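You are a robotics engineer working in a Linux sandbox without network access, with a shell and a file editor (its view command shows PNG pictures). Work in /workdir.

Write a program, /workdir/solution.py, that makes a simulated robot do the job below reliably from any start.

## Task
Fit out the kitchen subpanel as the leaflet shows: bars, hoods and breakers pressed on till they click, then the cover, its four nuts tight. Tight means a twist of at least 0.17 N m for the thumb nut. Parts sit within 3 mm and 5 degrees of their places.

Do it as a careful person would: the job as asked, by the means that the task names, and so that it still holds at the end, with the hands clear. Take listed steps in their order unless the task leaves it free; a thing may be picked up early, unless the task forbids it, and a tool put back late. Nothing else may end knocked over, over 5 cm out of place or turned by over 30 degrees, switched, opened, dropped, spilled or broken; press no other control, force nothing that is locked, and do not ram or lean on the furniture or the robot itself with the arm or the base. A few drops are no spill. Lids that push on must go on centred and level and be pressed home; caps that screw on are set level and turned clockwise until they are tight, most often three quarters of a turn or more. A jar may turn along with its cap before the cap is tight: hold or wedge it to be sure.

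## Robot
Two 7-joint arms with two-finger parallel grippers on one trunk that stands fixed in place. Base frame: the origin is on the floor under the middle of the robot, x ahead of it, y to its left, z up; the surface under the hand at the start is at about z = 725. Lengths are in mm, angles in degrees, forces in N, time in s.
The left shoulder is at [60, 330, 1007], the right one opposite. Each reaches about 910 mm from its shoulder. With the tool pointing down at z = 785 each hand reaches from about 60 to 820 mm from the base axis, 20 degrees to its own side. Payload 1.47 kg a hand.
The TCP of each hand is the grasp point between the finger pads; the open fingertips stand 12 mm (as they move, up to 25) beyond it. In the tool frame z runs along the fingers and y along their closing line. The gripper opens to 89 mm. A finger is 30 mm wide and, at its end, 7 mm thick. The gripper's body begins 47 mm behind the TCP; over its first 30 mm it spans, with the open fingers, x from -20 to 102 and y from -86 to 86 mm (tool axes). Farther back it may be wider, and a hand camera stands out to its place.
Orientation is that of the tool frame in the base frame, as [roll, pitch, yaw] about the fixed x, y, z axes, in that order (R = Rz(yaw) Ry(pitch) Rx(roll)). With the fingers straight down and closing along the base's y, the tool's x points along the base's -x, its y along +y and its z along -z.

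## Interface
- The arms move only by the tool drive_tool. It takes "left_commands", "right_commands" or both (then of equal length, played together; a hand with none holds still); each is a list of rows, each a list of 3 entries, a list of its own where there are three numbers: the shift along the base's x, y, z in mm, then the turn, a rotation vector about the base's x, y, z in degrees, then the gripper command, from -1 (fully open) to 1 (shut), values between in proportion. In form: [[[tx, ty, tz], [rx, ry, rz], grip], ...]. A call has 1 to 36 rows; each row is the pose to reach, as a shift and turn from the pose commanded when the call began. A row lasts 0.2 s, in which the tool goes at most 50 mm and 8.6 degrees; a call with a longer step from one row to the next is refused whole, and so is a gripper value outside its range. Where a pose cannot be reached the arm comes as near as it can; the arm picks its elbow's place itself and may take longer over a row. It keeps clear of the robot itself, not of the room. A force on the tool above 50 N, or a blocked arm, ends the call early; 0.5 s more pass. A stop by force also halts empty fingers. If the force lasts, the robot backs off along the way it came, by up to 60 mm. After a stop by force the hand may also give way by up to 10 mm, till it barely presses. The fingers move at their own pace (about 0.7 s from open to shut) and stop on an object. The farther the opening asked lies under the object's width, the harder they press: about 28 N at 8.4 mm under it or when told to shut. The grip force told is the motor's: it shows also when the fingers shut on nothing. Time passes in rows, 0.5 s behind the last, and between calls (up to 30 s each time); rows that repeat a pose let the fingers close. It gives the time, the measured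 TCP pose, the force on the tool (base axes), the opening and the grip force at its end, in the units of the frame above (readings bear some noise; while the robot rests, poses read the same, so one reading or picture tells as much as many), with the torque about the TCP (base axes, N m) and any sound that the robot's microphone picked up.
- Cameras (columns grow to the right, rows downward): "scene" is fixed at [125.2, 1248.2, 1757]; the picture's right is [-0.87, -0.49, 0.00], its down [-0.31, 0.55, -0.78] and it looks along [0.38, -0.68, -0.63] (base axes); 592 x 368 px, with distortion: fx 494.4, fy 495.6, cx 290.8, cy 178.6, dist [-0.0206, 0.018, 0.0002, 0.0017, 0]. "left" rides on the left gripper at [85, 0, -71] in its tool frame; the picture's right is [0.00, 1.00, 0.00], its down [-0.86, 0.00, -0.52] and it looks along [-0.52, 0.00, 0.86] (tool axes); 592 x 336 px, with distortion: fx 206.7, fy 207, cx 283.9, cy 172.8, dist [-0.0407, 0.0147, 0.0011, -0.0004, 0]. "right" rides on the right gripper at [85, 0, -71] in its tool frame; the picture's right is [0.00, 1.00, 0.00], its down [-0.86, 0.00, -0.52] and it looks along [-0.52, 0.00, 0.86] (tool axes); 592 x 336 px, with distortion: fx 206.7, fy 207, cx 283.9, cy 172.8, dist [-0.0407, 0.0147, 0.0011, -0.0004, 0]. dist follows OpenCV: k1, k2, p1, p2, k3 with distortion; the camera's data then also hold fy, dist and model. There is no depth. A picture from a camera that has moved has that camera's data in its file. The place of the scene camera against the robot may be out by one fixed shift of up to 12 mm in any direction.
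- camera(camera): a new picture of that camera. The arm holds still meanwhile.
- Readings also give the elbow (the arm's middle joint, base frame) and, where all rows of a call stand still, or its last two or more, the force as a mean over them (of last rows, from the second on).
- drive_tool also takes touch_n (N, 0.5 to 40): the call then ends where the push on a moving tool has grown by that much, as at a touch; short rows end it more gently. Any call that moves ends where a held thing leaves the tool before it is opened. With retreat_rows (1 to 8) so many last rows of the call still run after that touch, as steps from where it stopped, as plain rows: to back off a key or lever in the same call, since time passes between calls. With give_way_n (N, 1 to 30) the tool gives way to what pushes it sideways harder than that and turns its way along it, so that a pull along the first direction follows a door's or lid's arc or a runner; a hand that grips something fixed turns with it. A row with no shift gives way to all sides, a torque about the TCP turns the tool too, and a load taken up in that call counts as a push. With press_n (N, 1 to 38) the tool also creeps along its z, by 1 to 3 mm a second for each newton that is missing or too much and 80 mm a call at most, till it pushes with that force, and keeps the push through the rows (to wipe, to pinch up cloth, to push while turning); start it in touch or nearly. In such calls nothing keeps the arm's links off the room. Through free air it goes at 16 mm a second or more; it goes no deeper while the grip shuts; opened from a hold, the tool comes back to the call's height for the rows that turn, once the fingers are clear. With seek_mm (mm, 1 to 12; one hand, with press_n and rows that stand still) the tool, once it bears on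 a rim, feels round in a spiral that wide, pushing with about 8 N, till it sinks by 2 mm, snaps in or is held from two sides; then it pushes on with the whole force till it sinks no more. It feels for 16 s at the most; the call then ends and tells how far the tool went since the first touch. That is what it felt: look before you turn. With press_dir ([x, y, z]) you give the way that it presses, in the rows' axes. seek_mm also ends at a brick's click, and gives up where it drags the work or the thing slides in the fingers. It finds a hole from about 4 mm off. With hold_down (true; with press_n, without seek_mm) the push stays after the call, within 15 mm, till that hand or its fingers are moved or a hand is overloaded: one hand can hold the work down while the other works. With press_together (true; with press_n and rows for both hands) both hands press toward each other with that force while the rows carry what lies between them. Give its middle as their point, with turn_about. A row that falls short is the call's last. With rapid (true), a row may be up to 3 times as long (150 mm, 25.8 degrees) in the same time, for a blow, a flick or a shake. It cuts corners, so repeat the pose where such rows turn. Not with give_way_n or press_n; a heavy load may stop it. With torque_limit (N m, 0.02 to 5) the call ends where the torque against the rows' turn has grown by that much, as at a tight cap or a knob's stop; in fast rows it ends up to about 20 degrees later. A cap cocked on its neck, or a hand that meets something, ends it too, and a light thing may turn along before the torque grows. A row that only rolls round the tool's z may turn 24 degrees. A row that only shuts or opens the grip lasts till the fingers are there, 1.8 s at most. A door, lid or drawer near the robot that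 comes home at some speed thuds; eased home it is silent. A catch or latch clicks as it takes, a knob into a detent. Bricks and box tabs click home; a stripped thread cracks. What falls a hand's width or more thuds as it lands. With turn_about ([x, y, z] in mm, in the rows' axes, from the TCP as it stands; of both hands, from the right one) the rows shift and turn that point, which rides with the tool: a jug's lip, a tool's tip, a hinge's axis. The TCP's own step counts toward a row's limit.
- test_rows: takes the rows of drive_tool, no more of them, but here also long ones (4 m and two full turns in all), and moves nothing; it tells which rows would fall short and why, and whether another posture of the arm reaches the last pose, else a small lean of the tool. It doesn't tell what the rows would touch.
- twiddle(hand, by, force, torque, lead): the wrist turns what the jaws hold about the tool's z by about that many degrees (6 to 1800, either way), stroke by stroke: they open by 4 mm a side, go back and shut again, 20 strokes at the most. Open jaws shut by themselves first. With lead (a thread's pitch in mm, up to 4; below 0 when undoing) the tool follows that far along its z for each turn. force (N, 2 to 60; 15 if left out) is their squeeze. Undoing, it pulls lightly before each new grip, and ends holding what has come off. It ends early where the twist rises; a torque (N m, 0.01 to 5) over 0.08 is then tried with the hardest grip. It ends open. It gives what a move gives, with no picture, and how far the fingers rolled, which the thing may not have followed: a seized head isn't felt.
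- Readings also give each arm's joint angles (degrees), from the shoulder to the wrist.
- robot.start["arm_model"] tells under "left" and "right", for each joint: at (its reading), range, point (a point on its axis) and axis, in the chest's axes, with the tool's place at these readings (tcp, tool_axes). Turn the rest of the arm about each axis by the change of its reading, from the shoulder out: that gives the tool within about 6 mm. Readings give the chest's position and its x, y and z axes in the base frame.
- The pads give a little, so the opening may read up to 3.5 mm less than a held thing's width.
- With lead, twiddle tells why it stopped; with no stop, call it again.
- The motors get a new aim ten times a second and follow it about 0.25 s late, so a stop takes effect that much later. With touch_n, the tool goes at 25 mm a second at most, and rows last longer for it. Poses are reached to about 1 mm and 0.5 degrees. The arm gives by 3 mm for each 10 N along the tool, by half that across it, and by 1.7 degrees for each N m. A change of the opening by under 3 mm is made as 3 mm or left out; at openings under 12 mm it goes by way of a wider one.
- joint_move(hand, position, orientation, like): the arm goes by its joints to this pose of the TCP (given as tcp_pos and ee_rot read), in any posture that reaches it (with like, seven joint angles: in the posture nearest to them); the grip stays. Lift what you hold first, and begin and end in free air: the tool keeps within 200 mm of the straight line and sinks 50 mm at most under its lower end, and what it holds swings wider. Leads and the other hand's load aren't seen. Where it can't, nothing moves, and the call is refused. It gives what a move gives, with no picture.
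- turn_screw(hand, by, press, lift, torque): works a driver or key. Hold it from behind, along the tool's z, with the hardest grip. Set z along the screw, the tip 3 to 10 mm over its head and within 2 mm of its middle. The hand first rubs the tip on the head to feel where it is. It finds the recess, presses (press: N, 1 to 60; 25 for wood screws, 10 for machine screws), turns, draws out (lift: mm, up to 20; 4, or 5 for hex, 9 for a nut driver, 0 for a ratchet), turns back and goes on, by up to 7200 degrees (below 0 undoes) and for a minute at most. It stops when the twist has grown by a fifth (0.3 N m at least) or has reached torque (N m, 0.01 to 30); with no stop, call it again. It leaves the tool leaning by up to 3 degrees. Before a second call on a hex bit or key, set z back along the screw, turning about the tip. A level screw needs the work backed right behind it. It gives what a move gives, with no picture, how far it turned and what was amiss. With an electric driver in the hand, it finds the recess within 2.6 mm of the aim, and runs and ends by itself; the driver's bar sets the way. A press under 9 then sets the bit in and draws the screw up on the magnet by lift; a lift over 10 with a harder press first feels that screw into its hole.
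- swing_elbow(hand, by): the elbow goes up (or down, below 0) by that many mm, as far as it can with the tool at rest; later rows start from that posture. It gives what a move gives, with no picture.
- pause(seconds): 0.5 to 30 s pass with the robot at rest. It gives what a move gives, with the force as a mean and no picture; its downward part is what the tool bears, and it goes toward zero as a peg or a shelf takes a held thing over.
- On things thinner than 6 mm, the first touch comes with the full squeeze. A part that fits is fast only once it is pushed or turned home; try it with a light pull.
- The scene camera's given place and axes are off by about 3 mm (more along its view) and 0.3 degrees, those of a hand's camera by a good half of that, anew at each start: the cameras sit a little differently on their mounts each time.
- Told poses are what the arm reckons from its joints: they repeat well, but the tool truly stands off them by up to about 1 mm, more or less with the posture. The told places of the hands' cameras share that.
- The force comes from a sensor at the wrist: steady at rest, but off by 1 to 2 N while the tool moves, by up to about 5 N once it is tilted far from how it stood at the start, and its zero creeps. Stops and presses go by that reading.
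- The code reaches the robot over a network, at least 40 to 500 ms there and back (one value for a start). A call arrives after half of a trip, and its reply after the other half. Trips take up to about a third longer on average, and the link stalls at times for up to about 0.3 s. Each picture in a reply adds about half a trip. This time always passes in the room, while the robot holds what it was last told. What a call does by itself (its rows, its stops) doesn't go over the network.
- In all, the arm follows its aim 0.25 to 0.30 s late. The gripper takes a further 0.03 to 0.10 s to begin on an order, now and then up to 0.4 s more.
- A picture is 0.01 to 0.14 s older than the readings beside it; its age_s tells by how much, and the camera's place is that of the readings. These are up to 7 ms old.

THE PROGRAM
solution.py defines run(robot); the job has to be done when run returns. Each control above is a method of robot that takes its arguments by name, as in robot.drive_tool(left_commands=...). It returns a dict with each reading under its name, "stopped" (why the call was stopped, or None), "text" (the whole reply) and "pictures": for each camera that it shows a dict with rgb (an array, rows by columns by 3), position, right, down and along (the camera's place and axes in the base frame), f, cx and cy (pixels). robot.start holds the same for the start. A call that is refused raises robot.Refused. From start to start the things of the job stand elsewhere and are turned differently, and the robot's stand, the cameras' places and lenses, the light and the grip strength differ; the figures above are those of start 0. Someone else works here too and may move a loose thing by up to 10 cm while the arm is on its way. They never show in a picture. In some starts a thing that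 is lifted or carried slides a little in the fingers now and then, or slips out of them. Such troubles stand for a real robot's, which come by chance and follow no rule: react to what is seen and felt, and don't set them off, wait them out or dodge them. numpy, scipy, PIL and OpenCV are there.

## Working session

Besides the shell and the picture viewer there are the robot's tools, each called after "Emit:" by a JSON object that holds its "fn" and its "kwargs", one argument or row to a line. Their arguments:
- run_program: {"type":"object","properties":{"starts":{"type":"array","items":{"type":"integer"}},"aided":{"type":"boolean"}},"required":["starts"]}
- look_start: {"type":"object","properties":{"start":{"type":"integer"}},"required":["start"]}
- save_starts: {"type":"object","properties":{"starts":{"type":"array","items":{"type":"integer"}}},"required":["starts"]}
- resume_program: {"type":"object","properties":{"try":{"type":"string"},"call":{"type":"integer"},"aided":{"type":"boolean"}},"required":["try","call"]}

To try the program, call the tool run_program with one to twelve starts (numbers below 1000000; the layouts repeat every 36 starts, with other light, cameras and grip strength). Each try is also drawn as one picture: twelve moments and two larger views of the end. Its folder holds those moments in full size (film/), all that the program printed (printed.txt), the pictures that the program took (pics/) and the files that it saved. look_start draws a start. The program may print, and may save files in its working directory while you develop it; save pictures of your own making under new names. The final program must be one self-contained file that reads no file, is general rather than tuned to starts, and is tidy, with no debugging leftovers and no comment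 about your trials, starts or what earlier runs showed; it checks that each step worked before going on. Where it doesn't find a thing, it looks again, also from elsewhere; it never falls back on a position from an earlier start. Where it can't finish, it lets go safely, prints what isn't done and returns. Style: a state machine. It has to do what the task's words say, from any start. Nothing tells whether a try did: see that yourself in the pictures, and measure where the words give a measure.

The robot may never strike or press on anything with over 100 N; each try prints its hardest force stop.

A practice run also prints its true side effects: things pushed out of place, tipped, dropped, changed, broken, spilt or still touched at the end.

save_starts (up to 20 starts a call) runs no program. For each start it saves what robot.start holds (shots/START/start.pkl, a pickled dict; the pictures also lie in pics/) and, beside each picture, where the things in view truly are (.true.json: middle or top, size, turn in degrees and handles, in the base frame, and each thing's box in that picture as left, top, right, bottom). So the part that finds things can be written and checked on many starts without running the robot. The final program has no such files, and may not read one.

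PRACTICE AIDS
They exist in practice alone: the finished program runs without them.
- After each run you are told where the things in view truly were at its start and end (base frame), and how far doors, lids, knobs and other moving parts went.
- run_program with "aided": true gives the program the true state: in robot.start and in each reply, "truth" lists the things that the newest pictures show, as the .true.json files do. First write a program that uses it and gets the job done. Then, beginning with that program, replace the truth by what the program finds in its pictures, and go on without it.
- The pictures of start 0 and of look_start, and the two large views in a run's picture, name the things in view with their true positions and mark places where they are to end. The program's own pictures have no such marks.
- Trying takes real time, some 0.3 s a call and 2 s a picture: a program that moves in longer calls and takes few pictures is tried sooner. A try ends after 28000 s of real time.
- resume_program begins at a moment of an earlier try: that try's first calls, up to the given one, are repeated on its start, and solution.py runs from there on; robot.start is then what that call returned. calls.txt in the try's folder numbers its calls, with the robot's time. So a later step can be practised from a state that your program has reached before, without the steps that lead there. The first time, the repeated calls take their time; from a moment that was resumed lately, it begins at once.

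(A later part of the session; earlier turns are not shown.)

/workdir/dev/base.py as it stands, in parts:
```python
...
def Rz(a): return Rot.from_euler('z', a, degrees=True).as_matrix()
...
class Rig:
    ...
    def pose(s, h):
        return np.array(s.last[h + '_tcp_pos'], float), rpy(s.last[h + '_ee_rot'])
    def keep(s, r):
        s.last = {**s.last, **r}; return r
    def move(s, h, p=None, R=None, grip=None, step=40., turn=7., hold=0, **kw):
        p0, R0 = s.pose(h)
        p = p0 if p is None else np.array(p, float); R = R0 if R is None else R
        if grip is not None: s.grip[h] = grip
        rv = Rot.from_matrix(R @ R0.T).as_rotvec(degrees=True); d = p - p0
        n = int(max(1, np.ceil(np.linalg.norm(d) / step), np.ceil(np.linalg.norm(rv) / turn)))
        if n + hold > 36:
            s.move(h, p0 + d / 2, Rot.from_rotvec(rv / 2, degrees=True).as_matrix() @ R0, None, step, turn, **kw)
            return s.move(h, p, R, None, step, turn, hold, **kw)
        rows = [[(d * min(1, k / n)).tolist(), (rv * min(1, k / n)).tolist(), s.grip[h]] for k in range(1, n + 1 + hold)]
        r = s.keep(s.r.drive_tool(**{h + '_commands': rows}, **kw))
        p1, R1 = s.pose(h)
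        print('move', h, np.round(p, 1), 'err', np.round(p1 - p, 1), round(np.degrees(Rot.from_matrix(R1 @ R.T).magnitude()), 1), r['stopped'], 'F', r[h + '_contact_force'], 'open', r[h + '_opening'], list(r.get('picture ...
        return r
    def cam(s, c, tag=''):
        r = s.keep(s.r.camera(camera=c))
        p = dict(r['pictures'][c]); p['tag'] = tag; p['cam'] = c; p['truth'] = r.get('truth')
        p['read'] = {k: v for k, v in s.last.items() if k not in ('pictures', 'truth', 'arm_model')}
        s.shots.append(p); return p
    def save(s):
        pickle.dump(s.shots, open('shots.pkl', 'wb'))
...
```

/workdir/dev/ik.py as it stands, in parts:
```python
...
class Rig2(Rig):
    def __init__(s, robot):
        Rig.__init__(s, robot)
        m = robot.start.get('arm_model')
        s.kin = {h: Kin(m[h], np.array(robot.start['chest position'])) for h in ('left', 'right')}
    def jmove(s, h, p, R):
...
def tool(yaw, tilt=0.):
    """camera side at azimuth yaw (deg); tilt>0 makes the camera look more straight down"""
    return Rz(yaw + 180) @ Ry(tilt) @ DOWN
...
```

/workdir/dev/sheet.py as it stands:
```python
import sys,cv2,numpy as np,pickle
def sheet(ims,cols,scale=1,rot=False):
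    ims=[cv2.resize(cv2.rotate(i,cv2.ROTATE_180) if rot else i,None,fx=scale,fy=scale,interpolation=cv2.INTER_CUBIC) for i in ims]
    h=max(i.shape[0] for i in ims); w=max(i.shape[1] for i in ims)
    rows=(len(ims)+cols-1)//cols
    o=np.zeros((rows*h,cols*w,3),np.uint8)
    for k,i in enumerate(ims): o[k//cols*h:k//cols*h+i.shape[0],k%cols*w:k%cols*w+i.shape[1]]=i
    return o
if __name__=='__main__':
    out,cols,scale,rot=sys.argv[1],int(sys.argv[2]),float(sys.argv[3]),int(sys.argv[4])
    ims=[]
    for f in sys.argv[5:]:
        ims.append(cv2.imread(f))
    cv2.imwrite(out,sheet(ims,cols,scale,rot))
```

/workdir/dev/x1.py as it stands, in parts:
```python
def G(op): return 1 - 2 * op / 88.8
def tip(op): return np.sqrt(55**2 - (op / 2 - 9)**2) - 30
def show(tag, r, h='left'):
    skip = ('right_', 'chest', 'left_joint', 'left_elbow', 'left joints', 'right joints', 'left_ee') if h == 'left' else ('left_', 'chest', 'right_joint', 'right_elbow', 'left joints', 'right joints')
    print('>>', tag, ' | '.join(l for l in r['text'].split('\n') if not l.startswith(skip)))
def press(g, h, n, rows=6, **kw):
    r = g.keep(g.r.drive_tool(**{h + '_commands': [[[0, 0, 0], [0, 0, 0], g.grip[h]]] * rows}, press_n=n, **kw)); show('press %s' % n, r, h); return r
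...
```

```bash
cd /workdir; grep -v '^move\|^jmove\|^\.\.' runs/007_start32/printed.txt | sed 's/left_//g; s/contact_force/F/; s/ft_torque/M/; s/finger_force/ff/'
```

```text
>> grip t: 9.0 | tcp_pos: [493.1, 413.2, 755.1] | F: [0.1, -0.1, 0.0] | mean force: [0.08, -0.07, 0.03] | M: [0.02, 0.02, 0.0] | opening: 22.8 | ff: 27.9
>> lift t: 10.6 | tcp_pos: [492.7, 414.1, 880.3] | F: [0.0, 0.1, -0.1] | M: [-0.01, 0.01, -0.02] | opening: 22.8 | ff: 27.7
>> touch t: 15.8 | tcp_pos: [644.3, 425.1, 803.4] | F: [0.3, 0.1, -0.1] | M: [-0.01, 0.02, -0.02] | opening: 22.8 | ff: 27.9 | stopped in row 7 (left hand): the force on the tool changed by as much as was asked; the commanded pose now lies on the row's line, as far along as the tool got
>> press 8 t: 17.7 | tcp_pos: [644.4, 424.9, 792.7] | F: [1.0, -2.2, 3.8] | mean force: [1.36, -1.55, 2.04] | M: [-0.04, -0.01, -0.02] | opening: 22.8 | ff: 27.6
>> press 16 t: 19.6 | tcp_pos: [644.7, 424.8, 792.8] | F: [-3.5, -2.4, 14.9] | mean force: [-4.2, -2.09, 14.22] | M: [-0.06, 0.17, -0.02] | opening: 22.8 | ff: 27.4
>> press 24 t: 21.4 | tcp_pos: [644.8, 424.8, 792.7] | F: [-8.6, -2.5, 23.7] | mean force: [-8.41, -2.18, 22.64] | M: [-0.07, 0.31, -0.06] | opening: 22.8 | ff: 28.1
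>> press 32 t: 23.2 | tcp_pos: [644.9, 424.5, 791.4] | F: [-15.2, -2.5, 31.7] | mean force: [-14.09, -2.26, 30.9] | M: [-0.18, 0.46, -0.04] | opening: 22.8 | ff: 28.0 | heard: snap
>> open t: 25.1 | tcp_pos: [644.8, 424.5, 791.3] | F: [0.0, -0.1, -0.1] | mean force: [0.2, -0.04, 0.01] | M: [0.03, 0.01, -0.01] | opening: 34.5 | ff: 0.0
>> grip t: 34.2 | tcp_pos: [458.0, 82.0, 795.3] | F: [0.1, 0.2, 0.3] | mean force: [0.13, -0.04, -0.24] | M: [-0.04, 0.03, -0.03] | opening: 43.9 | ff: 27.9
>> lift t: 35.7 | tcp_pos: [458.0, 80.8, 880.4] | F: [-0.1, 0.2, -1.6] | M: [-0.01, -0.01, -0.02] | opening: 43.9 | ff: 28.2
>> touch t: 44.0 | tcp_pos: [620.0, 247.5, 811.7] | F: [0.6, -0.7, 0.6] | M: [0.0, 0.03, 0.01] | opening: 43.9 | ff: 28.0 | stopped in row 9 (left hand): the force on the tool changed by as much as was asked; the commanded pose now lies on the row's line, as far along as the tool got
>> press 8 t: 45.9 | tcp_pos: [621.0, 246.9, 811.7] | F: [0.8, -0.4, 6.0] | mean force: [-0.7, -0.55, 5.81] | M: [0.07, 0.15, -0.01] | opening: 43.9 | ff: 28.2
>> press 16 t: 47.7 | tcp_pos: [621.0, 246.5, 811.6] | F: [-5.0, -0.3, 13.9] | mean force: [-4.92, -0.03, 14.09] | M: [-0.12, 0.04, 0.0] | opening: 43.9 | ff: 27.9
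>> press 24 t: 49.6 | tcp_pos: [621.1, 246.4, 811.5] | F: [-11.3, 2.0, 25.4] | mean force: [-9.44, 1.16, 22.08] | M: [0.05, 0.95, 0.03] | opening: 43.9 | ff: 28.2
>> press 32 t: 51.4 | tcp_pos: [621.1, 246.4, 811.5] | F: [-15.1, 3.7, 33.7] | mean force: [-13.95, 2.38, 30.05] | M: [-0.08, 1.22, -0.15] | opening: 43.9 | ff: 27.8
>> press 38 t: 53.3 | tcp_pos: [621.2, 246.4, 811.5] | F: [-18.0, 4.0, 37.3] | mean force: [-16.99, 3.14, 35.83] | M: [-0.29, 0.62, -0.09] | opening: 43.9 | ff: 27.9
>> open t: 55.4 | tcp_pos: [621.0, 246.5, 811.4] | F: [0.1, -0.1, -0.2] | mean force: [-0.09, 0.04, 0.07] | M: [0.04, 0.01, -0.02] | opening: 56.4 | ff: 0.0
>> grip t: 64.8 | tcp_pos: [621.0, 659.3, 755.9] | F: [0.0, 1.5, -0.4] | mean force: [-0.44, 0.91, 0.0] | M: [0.02, 0.0, -0.05] | opening: 14.0 | ff: 28.1
>> lift t: 66.5 | tcp_pos: [622.7, 658.5, 878.6] | F: [-0.2, 0.3, -4.9] | M: [-0.05, -0.04, -0.02] | opening: 14.0 | ff: 27.9
>> touch t: 72.3 | tcp_pos: [668.7, 308.9, 833.1] | F: [0.1, 0.0, -3.0] | M: [-0.11, -0.16, 0.02] | opening: 14.0 | ff: 27.7 | stopped in row 6 (left hand): the force on the tool changed by as much as was asked; the commanded pose now lies on the row's line, as far along as the tool got
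>> press 8 t: 74.1 | tcp_pos: [669.1, 309.1, 833.4] | F: [0.6, 0.0, 2.3] | mean force: [-1.45, 0.27, 2.31] | M: [0.11, -0.16, 0.02] | opening: 14.0 | ff: 28.5
>> open t: 76.4 | tcp_pos: [668.7, 309.1, 833.5] | F: [-0.1, 0.1, -0.2] | mean force: [-0.15, 0.2, -0.55] | M: [-0.01, -0.01, -0.02] | opening: 39.6 | ff: 0.0
>> grip t: 83.0 | tcp_pos: [449.0, 321.2, 755.4] | F: [0.2, 0.1, 0.2] | mean force: [0.22, 0.1, 0.04] | M: [-0.01, 0.03, -0.03] | opening: 24.8 | ff: 27.7
>> lift t: 84.6 | tcp_pos: [448.9, 320.9, 880.4] | F: [-0.1, 0.1, -0.4] | M: [0.0, -0.01, -0.02] | opening: 24.8 | ff: 27.9
>> touch t: 89.2 | tcp_pos: [567.0, 452.5, 835.0] | F: [0.2, 0.3, 0.0] | M: [-0.02, 0.02, -0.02] | opening: 24.8 | ff: 28.0 | stopped in row 4 (left hand): the force on the tool changed by as much as was asked; the commanded pose now lies on the row's line, as far along as the tool got
>> twiddle t: 153.5 | tcp_pos: [568.5, 455.1, 834.6] | F: [-0.2, 0.7, -0.6] | mean force: [-0.22, 0.49, -0.56] | M: [-0.1, -0.04, -0.02] | opening: 37.3 | ff: 0.0 | fingers rolled: 1170.0 | strokes: 7
dict_keys(['stopped', 'text', 't', 'tcp_pos', 'ee_rot', 'F', 'mean force', 'M', 'opening', 'ff', 'joint angles', 'elbow', 'right_tcp_pos', 'right_ee_rot', 'right_contact_force', 'right_mean force', 'right_ft_torque', 'right_opening', 'right_finger_force', 'right_joint angles', 'right_elbow', 'chest position', 'chest axes', 'fingers rolled', 'strokes', 'pictures'])
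>> twiddle t: 213.3 | tcp_pos: [568.7, 455.4, 834.2] | F: [-0.3, 0.7, -0.6] | mean force: [-0.22, 0.64, -0.59] | M: [-0.1, -0.04, -0.02] | opening: 36.3 | ff: 0.1 | fingers rolled: 900.0 | strokes: 6

>> twiddle t: 252.3 | tcp_pos: [568.5, 459.9, 838.9] | F: [0.2, 0.9, -0.6] | mean force: [0.15, 0.86, -0.61] | M: [-0.13, 0.01, -0.03] | opening: 0.0 | ff: 22.7 | fingers rolled: 360.0 | strokes: 3 | stopped: the grip shut on nothing
```

```bash
cd /workdir; python3 dev/sheet.py v/a.png 3 1.1 0 $(ls runs/007_start32/pics/*_left.png | tail -n +2 | head -12)
```

```text
(no output)
```

View /workdir/v/a.png

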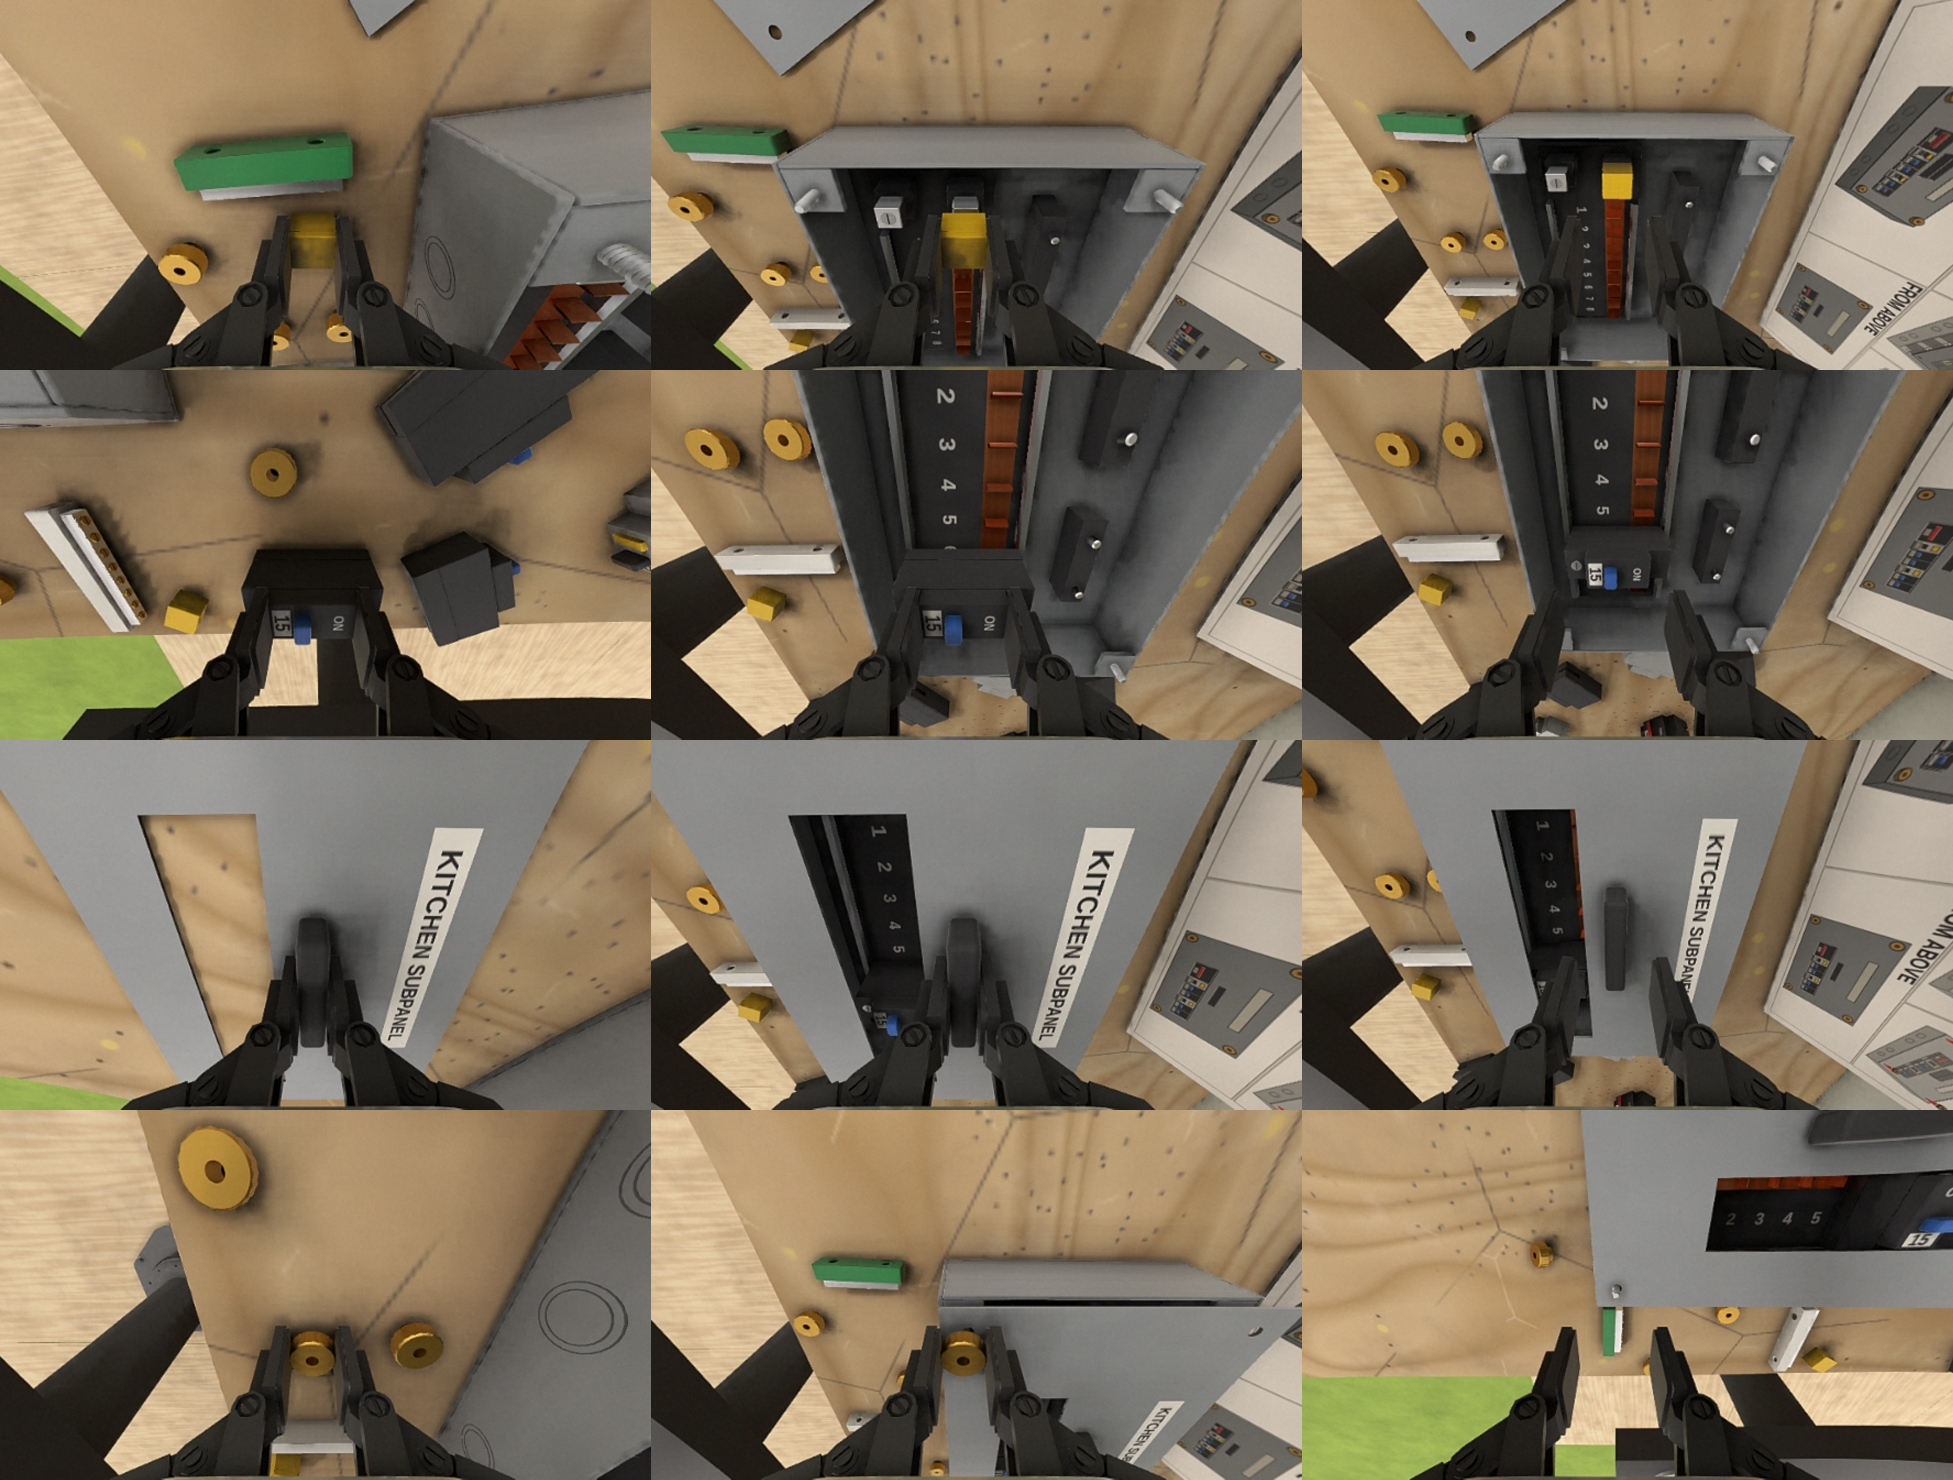

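```bash
cd /workdir; sed -n 22,34p runs/007_start32/calls.txt; sed -i "s/m = robot.start.get('arm_model')/m = robot.start.get('arm_model') or ARM/" dev/ik.py; python3 - <<'EOF'
import pickle
d=pickle.load(open('/workdir/shots/32/start.pkl','rb'))
open('/workdir/dev/arm32.py','w').write('ARM = '+repr(d['arm_model'])+'\n')
EOF
sed -n '1,/^def run/p' dev/x1.py | head -n -1 > dev/xc.py
cat > dev/x2.py <<'EOF'
def run(robot):
    g = Rig2(robot); h = 'left'; g.grip[h] = 1.
    print(robot.start.keys(), time.time())
    E = lambda x, y, z: np.array([654.5, 309.4, 725]) + Rz(-90.1) @ [x, y, z]
    def row(d, n=2, **kw):
        r = g.keep(robot.drive_tool(left_commands=[[list(map(float, d)), [0, 0, 0], g.grip[h]]] * n, **kw)); show('row %s' % np.round(d, 1), r); return r
    press(g, h, 38, give_way_n=2, rows=10)
    row([0, 0, 0])
    F = np.zeros(3)
    for target in (15, 25, 35, 40, 44, 47):
        r = row([F[0] * .15, F[1] * .15, -(target - F[2]) * .2]); F = np.array(r['left_contact_force'])
        if 'heard' in r['text'] or r['stopped']: break
    show('up', g.move(h, g.pose(h)[0] + [0, 0, 10], grip=G(56))); g.move(h, g.pose(h)[0] + [0, 0, 60]); g.cam(h, 'after')
    def pick(p, yaw, op, z):
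        g.jmove(h, [p[0], p[1], 860], tool(yaw)); g.move(h, [p[0], p[1], z + 20], tool(yaw), grip=G(op)); g.move(h, [p[0], p[1], z], tool(yaw), hold=2)
        show('grip', g.move(h, grip=1)); g.cam(h, 'gripped'); show('lift', g.move(h, [p[0], p[1], 860], tool(yaw)))
    pick([449.3, 320.9], 150, 40, 725 + 5 + tip(24))
    p = E(-143, -88, 0); g.move(h, [p[0], p[1], 860], tool(140)); g.move(h, [p[0], p[1], 725 + 82 + 5 + tip(24)], tool(140), hold=2); g.cam(h, 'hover')
    show('touch', g.move(h, [p[0], p[1], 725 + 60 + 5 + tip(24)], tool(140), step=1.5, touch_n=2))
    press(g, h, 4)
    for k in range(6):
        rows = [[[0, 0, 0], [0, 0, -20. * (i + 1)], 1] for i in range(14)]
        r = g.keep(robot.drive_tool(left_commands=rows, press_n=3, torque_limit=0.2)); show('turn', r); print(r['left_joint angles'])
        if r['stopped']: break
        rows = [[[0, 0, 0], [0, 0, 0], G(34)]] + [[[0, 0, 0], [0, 0, 20. * (i + 1)], G(34)] for i in range(14)] + [[[0, 0, 0], [0, 0, 280], 1]]
        r = g.keep(robot.drive_tool(left_commands=rows)); show('back', r)
    g.move(h, grip=G(40)); g.move(h, [p[0], p[1], 860]); g.cam(h, 'after')
    print(time.time())
    # drag by the far wall
    p = E(-60, 103.5, 0); g.jmove(h, [p[0], p[1], 880], tool(90)); g.move(h, [p[0], p[1], 725 + 45 + 25], tool(90), grip=G(25), hold=1)
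    show('grip', g.move(h, grip=1))
    for k in range(3): row([0, 20, 0], 3)
    g.move(h, grip=G(25)); g.move(h, g.pose(h)[0] + [0, 0, 70])
    g.save(); print(time.time())
EOF
cat dev/arm32.py dev/base.py dev/ik.py dev/xc.py dev/x2.py > solution.py
```

```text
22 34.2 s drive_tool
23 34.3 s camera
24 35.7 s drive_tool
25 39.9 s drive_tool
26 41.4 s drive_tool
27 41.5 s camera
28 44.0 s drive_tool
29 45.9 s drive_tool
30 47.7 s drive_tool
31 49.6 s drive_tool
32 51.4 s drive_tool
33 53.3 s drive_tool
34 55.4 s drive_tool
```

```bash
cd /workdir; ls; ls dev runs; cat dev/base.py; cat dev/ik.py; cat dev/xc.py; cat dev/x2.py
```

```text
dev
pics
runs
shots
solution.py
start0
v
dev:
arm32.py
base.py
e1.py
e2.py
e3.py
fitdims.py
geo.py
ik.py
kin.py
sheet.py
truth.py
x1.py
x2.py
xc.py

runs:
003_start7
004_start7
005_start32
006_start32
007_start32
import numpy as np, pickle, time
from scipy.spatial.transform import Rotation as Rot

def Rx(a): return Rot.from_euler('x', a, degrees=True).as_matrix()
def Ry(a): return Rot.from_euler('y', a, degrees=True).as_matrix()
def Rz(a): return Rot.from_euler('z', a, degrees=True).as_matrix()
DOWN = np.diag([-1., 1., -1.])
CAM_P = np.array([85., 0, -71.])
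def rpy(e): return Rot.from_euler('xyz', e, degrees=True).as_matrix()

class Rig:
    def __init__(s, robot):
        s.r = robot; s.last = robot.start
        s.grip = {'left': -1., 'right': -1.}
        s.shots = []
    def pose(s, h):
        return np.array(s.last[h + '_tcp_pos'], float), rpy(s.last[h + '_ee_rot'])
    def keep(s, r):
        s.last = {**s.last, **r}; return r
    def move(s, h, p=None, R=None, grip=None, step=40., turn=7., hold=0, **kw):
        p0, R0 = s.pose(h)
        p = p0 if p is None else np.array(p, float); R = R0 if R is None else R
        if grip is not None: s.grip[h] = grip
        rv = Rot.from_matrix(R @ R0.T).as_rotvec(degrees=True); d = p - p0
        n = int(max(1, np.ceil(np.linalg.norm(d) / step), np.ceil(np.linalg.norm(rv) / turn)))
        if n + hold > 36:
            s.move(h, p0 + d / 2, Rot.from_rotvec(rv / 2, degrees=True).as_matrix() @ R0, None, step, turn, **kw)
            return s.move(h, p, R, None, step, turn, hold, **kw)
        rows = [[(d * min(1, k / n)).tolist(), (rv * min(1, k / n)).tolist(), s.grip[h]] for k in range(1, n + 1 + hold)]
        r = s.keep(s.r.drive_tool(**{h + '_commands': rows}, **kw))
        p1, R1 = s.pose(h)
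        print('move', h, np.round(p, 1), 'err', np.round(p1 - p, 1), round(np.degrees(Rot.from_matrix(R1 @ R.T).magnitude()), 1), r['stopped'], 'F', r[h + '_contact_force'], 'open', r[h + '_opening'], list(r.get('pictures', {})), 'q', r[h + '_joint angles'])
        return r
    def cam(s, c, tag=''):
        r = s.keep(s.r.camera(camera=c))
        p = dict(r['pictures'][c]); p['tag'] = tag; p['cam'] = c; p['truth'] = r.get('truth')
        p['read'] = {k: v for k, v in s.last.items() if k not in ('pictures', 'truth', 'arm_model')}
        s.shots.append(p); return p
    def save(s):
        pickle.dump(s.shots, open('shots.pkl', 'wb'))
    def cam_at(s, h, c, R, **kw):
        return s.move(h, np.array(c, float) - R @ CAM_P, R, **kw)

class Kin:
    """Closed-form kinematics of one arm, taken from the arm model; joint 7 spans the redundancy."""
    def __init__(s, m, chest):
        at = np.array(m['at']); P = np.array(m['point']) + chest; A = np.array(m['axis'])
        A = A / np.linalg.norm(A, axis=1)[:, None]
        R = np.eye(3); t = np.zeros(3); P0 = []; A0 = []
        for i in range(7):
            p = R @ P[i] + t; a = R @ A[i]; P0.append(p); A0.append(a)
            Q = Rot.from_rotvec(-a * at[i], degrees=True).as_matrix()
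            R = Q @ R; t = Q @ (t - p) + p
        tcp = R @ (np.array(m['tcp']) + chest) + t
        s.lim = np.array(m['range'], float)
        s.sign = np.sign(np.array(A0).sum(1))
        flat = np.array([1., 0., 1.])
        s.S = P0[0]; s.up = (P0[3] - P0[0]) * flat; s.fore = (P0[4] - P0[3]) * flat; s.hand = (tcp - P0[4]) * flat
    def fk(s, q):
        q = np.radians(np.asarray(q, float) * s.sign)
        R3 = rz(q[..., 0]) @ ry(q[..., 1]) @ rz(q[..., 2]); R4 = R3 @ ry(q[..., 3])
        R6 = R4 @ rz(q[..., 4]) @ ry(q[..., 5])
        E = s.S + R3 @ s.up; W = E + R4 @ s.fore
        return W + R6 @ s.hand, R6 @ rz(q[..., 6] + np.pi), E, W
    def ik(s, p, R, q7=np.arange(-171., 172., 3.)):
        q7 = np.radians(q7)
        R6 = R @ rz(-q7 - np.pi)
        v = p - R6 @ s.hand - s.S; d = np.linalg.norm(v, axis=-1)
        l1, l2 = np.linalg.norm(s.up), np.linalg.norm(s.fore)
        c = (d * d - l1 * l1 - l2 * l2) / (2 * l1 * l2)
        ok = np.abs(c) < 1
        q7, R6, v, d, c = q7[ok], R6[ok], v[ok], d[ok], c[ok]
        q4 = np.arccos(c) + np.arctan2(s.up[0], s.up[2]) - np.arctan2(s.fore[0], s.fore[2])
        w3 = (s.up + ry(q4) @ s.fore) / d[:, None]; a3 = ry(q4)[..., 2]; v = v / d[:, None]
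        cb = (w3 * a3).sum(-1)
        vx, vz = (v * R6[..., 0]).sum(-1), (v * R6[..., 2]).sum(-1)
        k = cb / np.maximum(np.hypot(vx, vz), 1e-9); ok = np.abs(k) < 1
        q7, R6, v, q4, w3, a3, vx, vz, k = (x[ok] for x in (q7, R6, v, q4, w3, a3, vx, vz, k))
        def frame(a, b):
            n = np.cross(a, b); n /= np.linalg.norm(n, axis=-1, keepdims=True)
            return np.stack([a, n, np.cross(a, n)], -1)
        out = []
        for sg in (1, -1):
            q6 = -(np.arctan2(vx, vz) + sg * np.arccos(k))
            a5 = np.cos(q6)[:, None] * R6[..., 2] - np.sin(q6)[:, None] * R6[..., 0]
            R3 = frame(v, a5) @ frame(w3, a3).swapaxes(-1, -2)
            M = (R3 @ ry(q4)).swapaxes(-1, -2) @ R6
            q5 = np.arctan2(-M[:, 0, 1], M[:, 1, 1])
            for f in (1, -1):
                q2 = f * np.arccos(np.clip(R3[:, 2, 2], -1, 1))
                q1 = np.arctan2(f * R3[:, 1, 2], f * R3[:, 0, 2]); q3 = np.arctan2(f * R3[:, 2, 1], -f * R3[:, 2, 0])
                out.append(np.stack([q1, q2, q3, q4, q5, (q6 + np.pi) % (2 * np.pi) - np.pi, q7], -1))
        q = np.degrees(np.concatenate(out)) * s.sign
        return q[((q > s.lim[:, 0] + 3) & (q < s.lim[:, 1] - 3)).all(1)]
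    def cost(s, q):
        E = s.fk(q)[2]
        margin = np.minimum(q - s.lim[:, 0], s.lim[:, 1] - q)
        return (np.maximum(0, 35 - margin) ** 2).sum(-1) / 300 + (np.maximum(0, 50 - q[..., 3]) / 12) ** 2 + (q[..., 4] / 60) ** 2 + (np.maximum(0, 1120 - E[..., 2]) / 50) ** 2
def rz(a):
    c, n, o = np.cos(a), np.sin(a), np.zeros(np.shape(a))
    return np.stack([c, -n, o, n, c, o, o, o, o + 1], -1).reshape(np.shape(a) + (3, 3))
def ry(a):
    c, n, o = np.cos(a), np.sin(a), np.zeros(np.shape(a))
    return np.stack([c, o, n, o, o + 1, o, -n, o, c], -1).reshape(np.shape(a) + (3, 3))

class Rig2(Rig):
    def __init__(s, robot):
        Rig.__init__(s, robot)
        m = robot.start.get('arm_model') or ARM
        s.kin = {h: Kin(m[h], np.array(robot.start['chest position'])) for h in ('left', 'right')}
    def jmove(s, h, p, R):
        k = s.kin[h]; q = k.ik(np.array(p, float), R)
        if not len(q): print('no ik', h, p); return None
        q0 = np.array(s.last[h + '_joint angles'])
        c = k.cost(q) + (((q - q0) / 150) ** 2).sum(1); q = q[np.argmin(c)]
        try:
            r = s.keep(s.r.joint_move(hand=h, position=[float(x) for x in p], orientation=Rot.from_matrix(R).as_euler('xyz', degrees=True).tolist(), like=q.tolist()))
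        except s.r.Refused as e:
            print('refused', e); return None
        p1, R1 = s.pose(h)
        print('jmove', h, np.round(p, 1), 'err', np.round(p1 - p, 1), round(np.degrees(Rot.from_matrix(R1 @ R.T).magnitude()), 1), r['stopped'], 'asked', np.round(q), 'got', r[h + '_joint angles'], r['t'])
        return r
    def jcam(s, h, c, R):
        return s.jmove(h, np.array(c, float) - R @ CAM_P, R)
def tool(yaw, tilt=0.):
    """camera side at azimuth yaw (deg); tilt>0 makes the camera look more straight down"""
    return Rz(yaw + 180) @ Ry(tilt) @ DOWN
def look_R(eye, target, yaw):
    """tool orientation whose camera axis runs from eye to target, camera side toward azimuth yaw"""
    a = np.array(target, float) - eye; a /= np.linalg.norm(a)
    r = Rz(yaw + 180) @ np.array([0, 1., 0]); r = r - a * (r @ a); r /= np.linalg.norm(r)
    C = np.stack([r, np.cross(a, r), a], 1)
    T = np.array([[0, 1., 0], [-0.8560, 0, -0.5170], [-0.5170, 0, 0.8560]]).T
    return Rot.from_matrix(C @ T.T).as_matrix()
def G(op): return 1 - 2 * op / 88.8
def tip(op): return np.sqrt(55**2 - (op / 2 - 9)**2) - 30
def show(tag, r, h='left'):
    skip = ('right_', 'chest', 'left_joint', 'left_elbow', 'left joints', 'right joints', 'left_ee') if h == 'left' else ('left_', 'chest', 'right_joint', 'right_elbow', 'left joints', 'right joints')
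    print('>>', tag, ' | '.join(l for l in r['text'].split('\n') if not l.startswith(skip)))
def press(g, h, n, rows=6, **kw):
    r = g.keep(g.r.drive_tool(**{h + '_commands': [[[0, 0, 0], [0, 0, 0], g.grip[h]]] * rows}, press_n=n, **kw)); show('press %s' % n, r, h); return r
def run(robot):
    g = Rig2(robot); h = 'left'; g.grip[h] = 1.
    print(robot.start.keys(), time.time())
    E = lambda x, y, z: np.array([654.5, 309.4, 725]) + Rz(-90.1) @ [x, y, z]
    def row(d, n=2, **kw):
        r = g.keep(robot.drive_tool(left_commands=[[list(map(float, d)), [0, 0, 0], g.grip[h]]] * n, **kw)); show('row %s' % np.round(d, 1), r); return r
    press(g, h, 38, give_way_n=2, rows=10)
    row([0, 0, 0])
    F = np.zeros(3)
    for target in (15, 25, 35, 40, 44, 47):
        r = row([F[0] * .15, F[1] * .15, -(target - F[2]) * .2]); F = np.array(r['left_contact_force'])
        if 'heard' in r['text'] or r['stopped']: break
    show('up', g.move(h, g.pose(h)[0] + [0, 0, 10], grip=G(56))); g.move(h, g.pose(h)[0] + [0, 0, 60]); g.cam(h, 'after')
    def pick(p, yaw, op, z):
        g.jmove(h, [p[0], p[1], 860], tool(yaw)); g.move(h, [p[0], p[1], z + 20], tool(yaw), grip=G(op)); g.move(h, [p[0], p[1], z], tool(yaw), hold=2)
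        show('grip', g.move(h, grip=1)); g.cam(h, 'gripped'); show('lift', g.move(h, [p[0], p[1], 860], tool(yaw)))
    pick([449.3, 320.9], 150, 40, 725 + 5 + tip(24))
    p = E(-143, -88, 0); g.move(h, [p[0], p[1], 860], tool(140)); g.move(h, [p[0], p[1], 725 + 82 + 5 + tip(24)], tool(140), hold=2); g.cam(h, 'hover')
    show('touch', g.move(h, [p[0], p[1], 725 + 60 + 5 + tip(24)], tool(140), step=1.5, touch_n=2))
    press(g, h, 4)
    for k in range(6):
        rows = [[[0, 0, 0], [0, 0, -20. * (i + 1)], 1] for i in range(14)]
        r = g.keep(robot.drive_tool(left_commands=rows, press_n=3, torque_limit=0.2)); show('turn', r); print(r['left_joint angles'])
        if r['stopped']: break
        rows = [[[0, 0, 0], [0, 0, 0], G(34)]] + [[[0, 0, 0], [0, 0, 20. * (i + 1)], G(34)] for i in range(14)] + [[[0, 0, 0], [0, 0, 280], 1]]
        r = g.keep(robot.drive_tool(left_commands=rows)); show('back', r)
    g.move(h, grip=G(40)); g.move(h, [p[0], p[1], 860]); g.cam(h, 'after')
    print(time.time())
    # drag by the far wall
    p = E(-60, 103.5, 0); g.jmove(h, [p[0], p[1], 880], tool(90)); g.move(h, [p[0], p[1], 725 + 45 + 25], tool(90), grip=G(25), hold=1)
    show('grip', g.move(h, grip=1))
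    for k in range(3): row([0, 20, 0], 3)
    g.move(h, grip=G(25)); g.move(h, g.pose(h)[0] + [0, 0, 70])
    g.save(); print(time.time())
```

```bash
cd /workdir; cat runs/007_start32/calls.txt | cut -c1-200 | head -80; cat dev/x1.py 2>/dev/null | head -150
```

```text
1 2.0 s joint_move
2 4.4 s joint_move
3 6.5 s drive_tool
4 7.8 s drive_tool
5 9.0 s drive_tool
6 9.1 s camera
7 10.6 s drive_tool
8 12.2 s drive_tool
9 13.6 s drive_tool
10 13.7 s camera
11 15.8 s drive_tool
12 17.7 s drive_tool
13 19.6 s drive_tool
14 21.4 s drive_tool
15 23.2 s drive_tool
16 25.1 s drive_tool
17 27.2 s drive_tool
18 27.3 s camera
19 30.1 s joint_move
20 31.1 s drive_tool
21 32.4 s drive_tool
22 34.2 s drive_tool
23 34.3 s camera
24 35.7 s drive_tool
25 39.9 s drive_tool
26 41.4 s drive_tool
27 41.5 s camera
28 44.0 s drive_tool
29 45.9 s drive_tool
30 47.7 s drive_tool
31 49.6 s drive_tool
32 51.4 s drive_tool
33 53.3 s drive_tool
34 55.4 s drive_tool
35 56.4 s drive_tool
36 56.5 s camera
37 59.5 s joint_move
38 61.5 s drive_tool
39 62.8 s drive_tool
40 64.8 s drive_tool
41 64.9 s camera
42 66.5 s drive_tool
43 69.1 s drive_tool
44 70.3 s drive_tool
45 70.4 s camera
46 72.3 s drive_tool
47 74.1 s drive_tool
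48 76.4 s drive_tool
49 77.5 s drive_tool
50 77.6 s camera
51 79.5 s joint_move
52 80.8 s drive_tool
53 82.0 s drive_tool
54 83.0 s drive_tool
55 83.1 s camera
56 84.6 s drive_tool
57 86.4 s drive_tool
58 87.7 s drive_tool
59 87.8 s camera
60 89.2 s drive_tool
61 153.5 s twiddle
62 213.3 s twiddle
63 252.3 s twiddle
64 253.4 s drive_tool
65 253.5 s camera
def G(op): return 1 - 2 * op / 88.8
def tip(op): return np.sqrt(55**2 - (op / 2 - 9)**2) - 30
def show(tag, r, h='left'):
    skip = ('right_', 'chest', 'left_joint', 'left_elbow', 'left joints', 'right joints', 'left_ee') if h == 'left' else ('left_', 'chest', 'right_joint', 'right_elbow', 'left joints', 'right joints')
    print('>>', tag, ' | '.join(l for l in r['text'].split('\n') if not l.startswith(skip)))
def press(g, h, n, rows=6, **kw):
    r = g.keep(g.r.drive_tool(**{h + '_commands': [[[0, 0, 0], [0, 0, 0], g.grip[h]]] * rows}, press_n=n, **kw)); show('press %s' % n, r, h); return r
def run(robot):
    g = Rig2(robot); h = 'left'
    g.jmove('right', [300, -500, 1000], tool(90))
    E = lambda x, y, z: np.array([654.5, 309.4, 725]) + Rz(-90.1) @ [x, y, z]
    def pick(p, yaw, op, z):
        g.jmove(h, [p[0], p[1], 880], tool(yaw)); g.move(h, [p[0], p[1], z + 20], tool(yaw), grip=G(op)); g.move(h, [p[0], p[1], z], tool(yaw), hold=2)
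        show('grip', g.move(h, grip=1)); g.cam(h, 'gripped'); show('lift', g.move(h, [p[0], p[1], 880], tool(yaw)))
    # hood
    pick([492.9, 413.8], 81.4, 40, 725 + 6 + tip(23))
    p = E(-116, -11, 0); g.move(h, [p[0], p[1], 880], tool(90)); g.move(h, [p[0], p[1], 725 + 60 + 6 + tip(23)], tool(89.9), hold=2); g.cam(h, 'hover')
    show('touch', g.move(h, [p[0], p[1], 725 + 30 + 6 + tip(23)], tool(89.9), step=3, touch_n=4))
    for n in (8, 16, 24, 32): press(g, h, n)
    show('open', g.move(h, grip=G(34))); g.move(h, [p[0], p[1], 880]); g.cam(h, 'after')
    # breaker
    pick([457.9, 81.3], -2.3, 60, 725 + 47 + tip(44))
    p = E(61.9, -35, 0); g.move(h, [p[0], p[1], 880], tool(89.9)); g.move(h, [p[0], p[1], 725 + 38 + 47 + tip(44)], tool(89.9), hold=2); g.cam(h, 'hover')
    show('touch', g.move(h, [p[0], p[1], 725 + 10 + 47 + tip(44)], tool(89.9), step=3, touch_n=4))
    for n in (8, 16, 24, 32, 38): press(g, h, n)
    show('open', g.move(h, grip=G(56))); g.move(h, [p[0], p[1], 880]); g.cam(h, 'after')
    # cover
    c = np.array([615.2, 671.7, 0]) + Rz(-151.4) @ [0, 14, 0]
    pick(c, 28.6, 40, 725 + 6 + tip(18))
    p = E(0, 14, 0); g.move(h, [p[0], p[1], 880], tool(89.9)); g.move(h, [p[0], p[1], 725 + 86 + 6 + tip(18)], tool(89.9), hold=2); g.cam(h, 'hover')
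    show('touch', g.move(h, [p[0], p[1], 725 + 60 + 6 + tip(18)], tool(89.9), step=3, touch_n=4))
    press(g, h, 8)
    show('open', g.move(h, grip=G(40))); g.move(h, [p[0], p[1], 880]); g.cam(h, 'after')
    # nut
    pick([449.3, 320.9], 90, 40, 725 + 5 + tip(24))
    p = E(-143, -88, 0); g.move(h, [p[0], p[1], 880], tool(90)); g.move(h, [p[0], p[1], 725 + 86 + 5 + tip(24)], tool(90), hold=2); g.cam(h, 'hover')
    show('touch', g.move(h, [p[0], p[1], 725 + 60 + 5 + tip(24)], tool(90), step=3, touch_n=3))
    for k in range(3):
        r = g.keep(robot.twiddle(hand=h, by=1800, force=20, torque=0.25, lead=1.0)); show('twiddle', r); print(r.keys() if k == 0 else '')
    g.move(h, [p[0], p[1], 880], grip=G(40)); g.cam(h, 'after')
    g.save(); print('.' * 1500)
```

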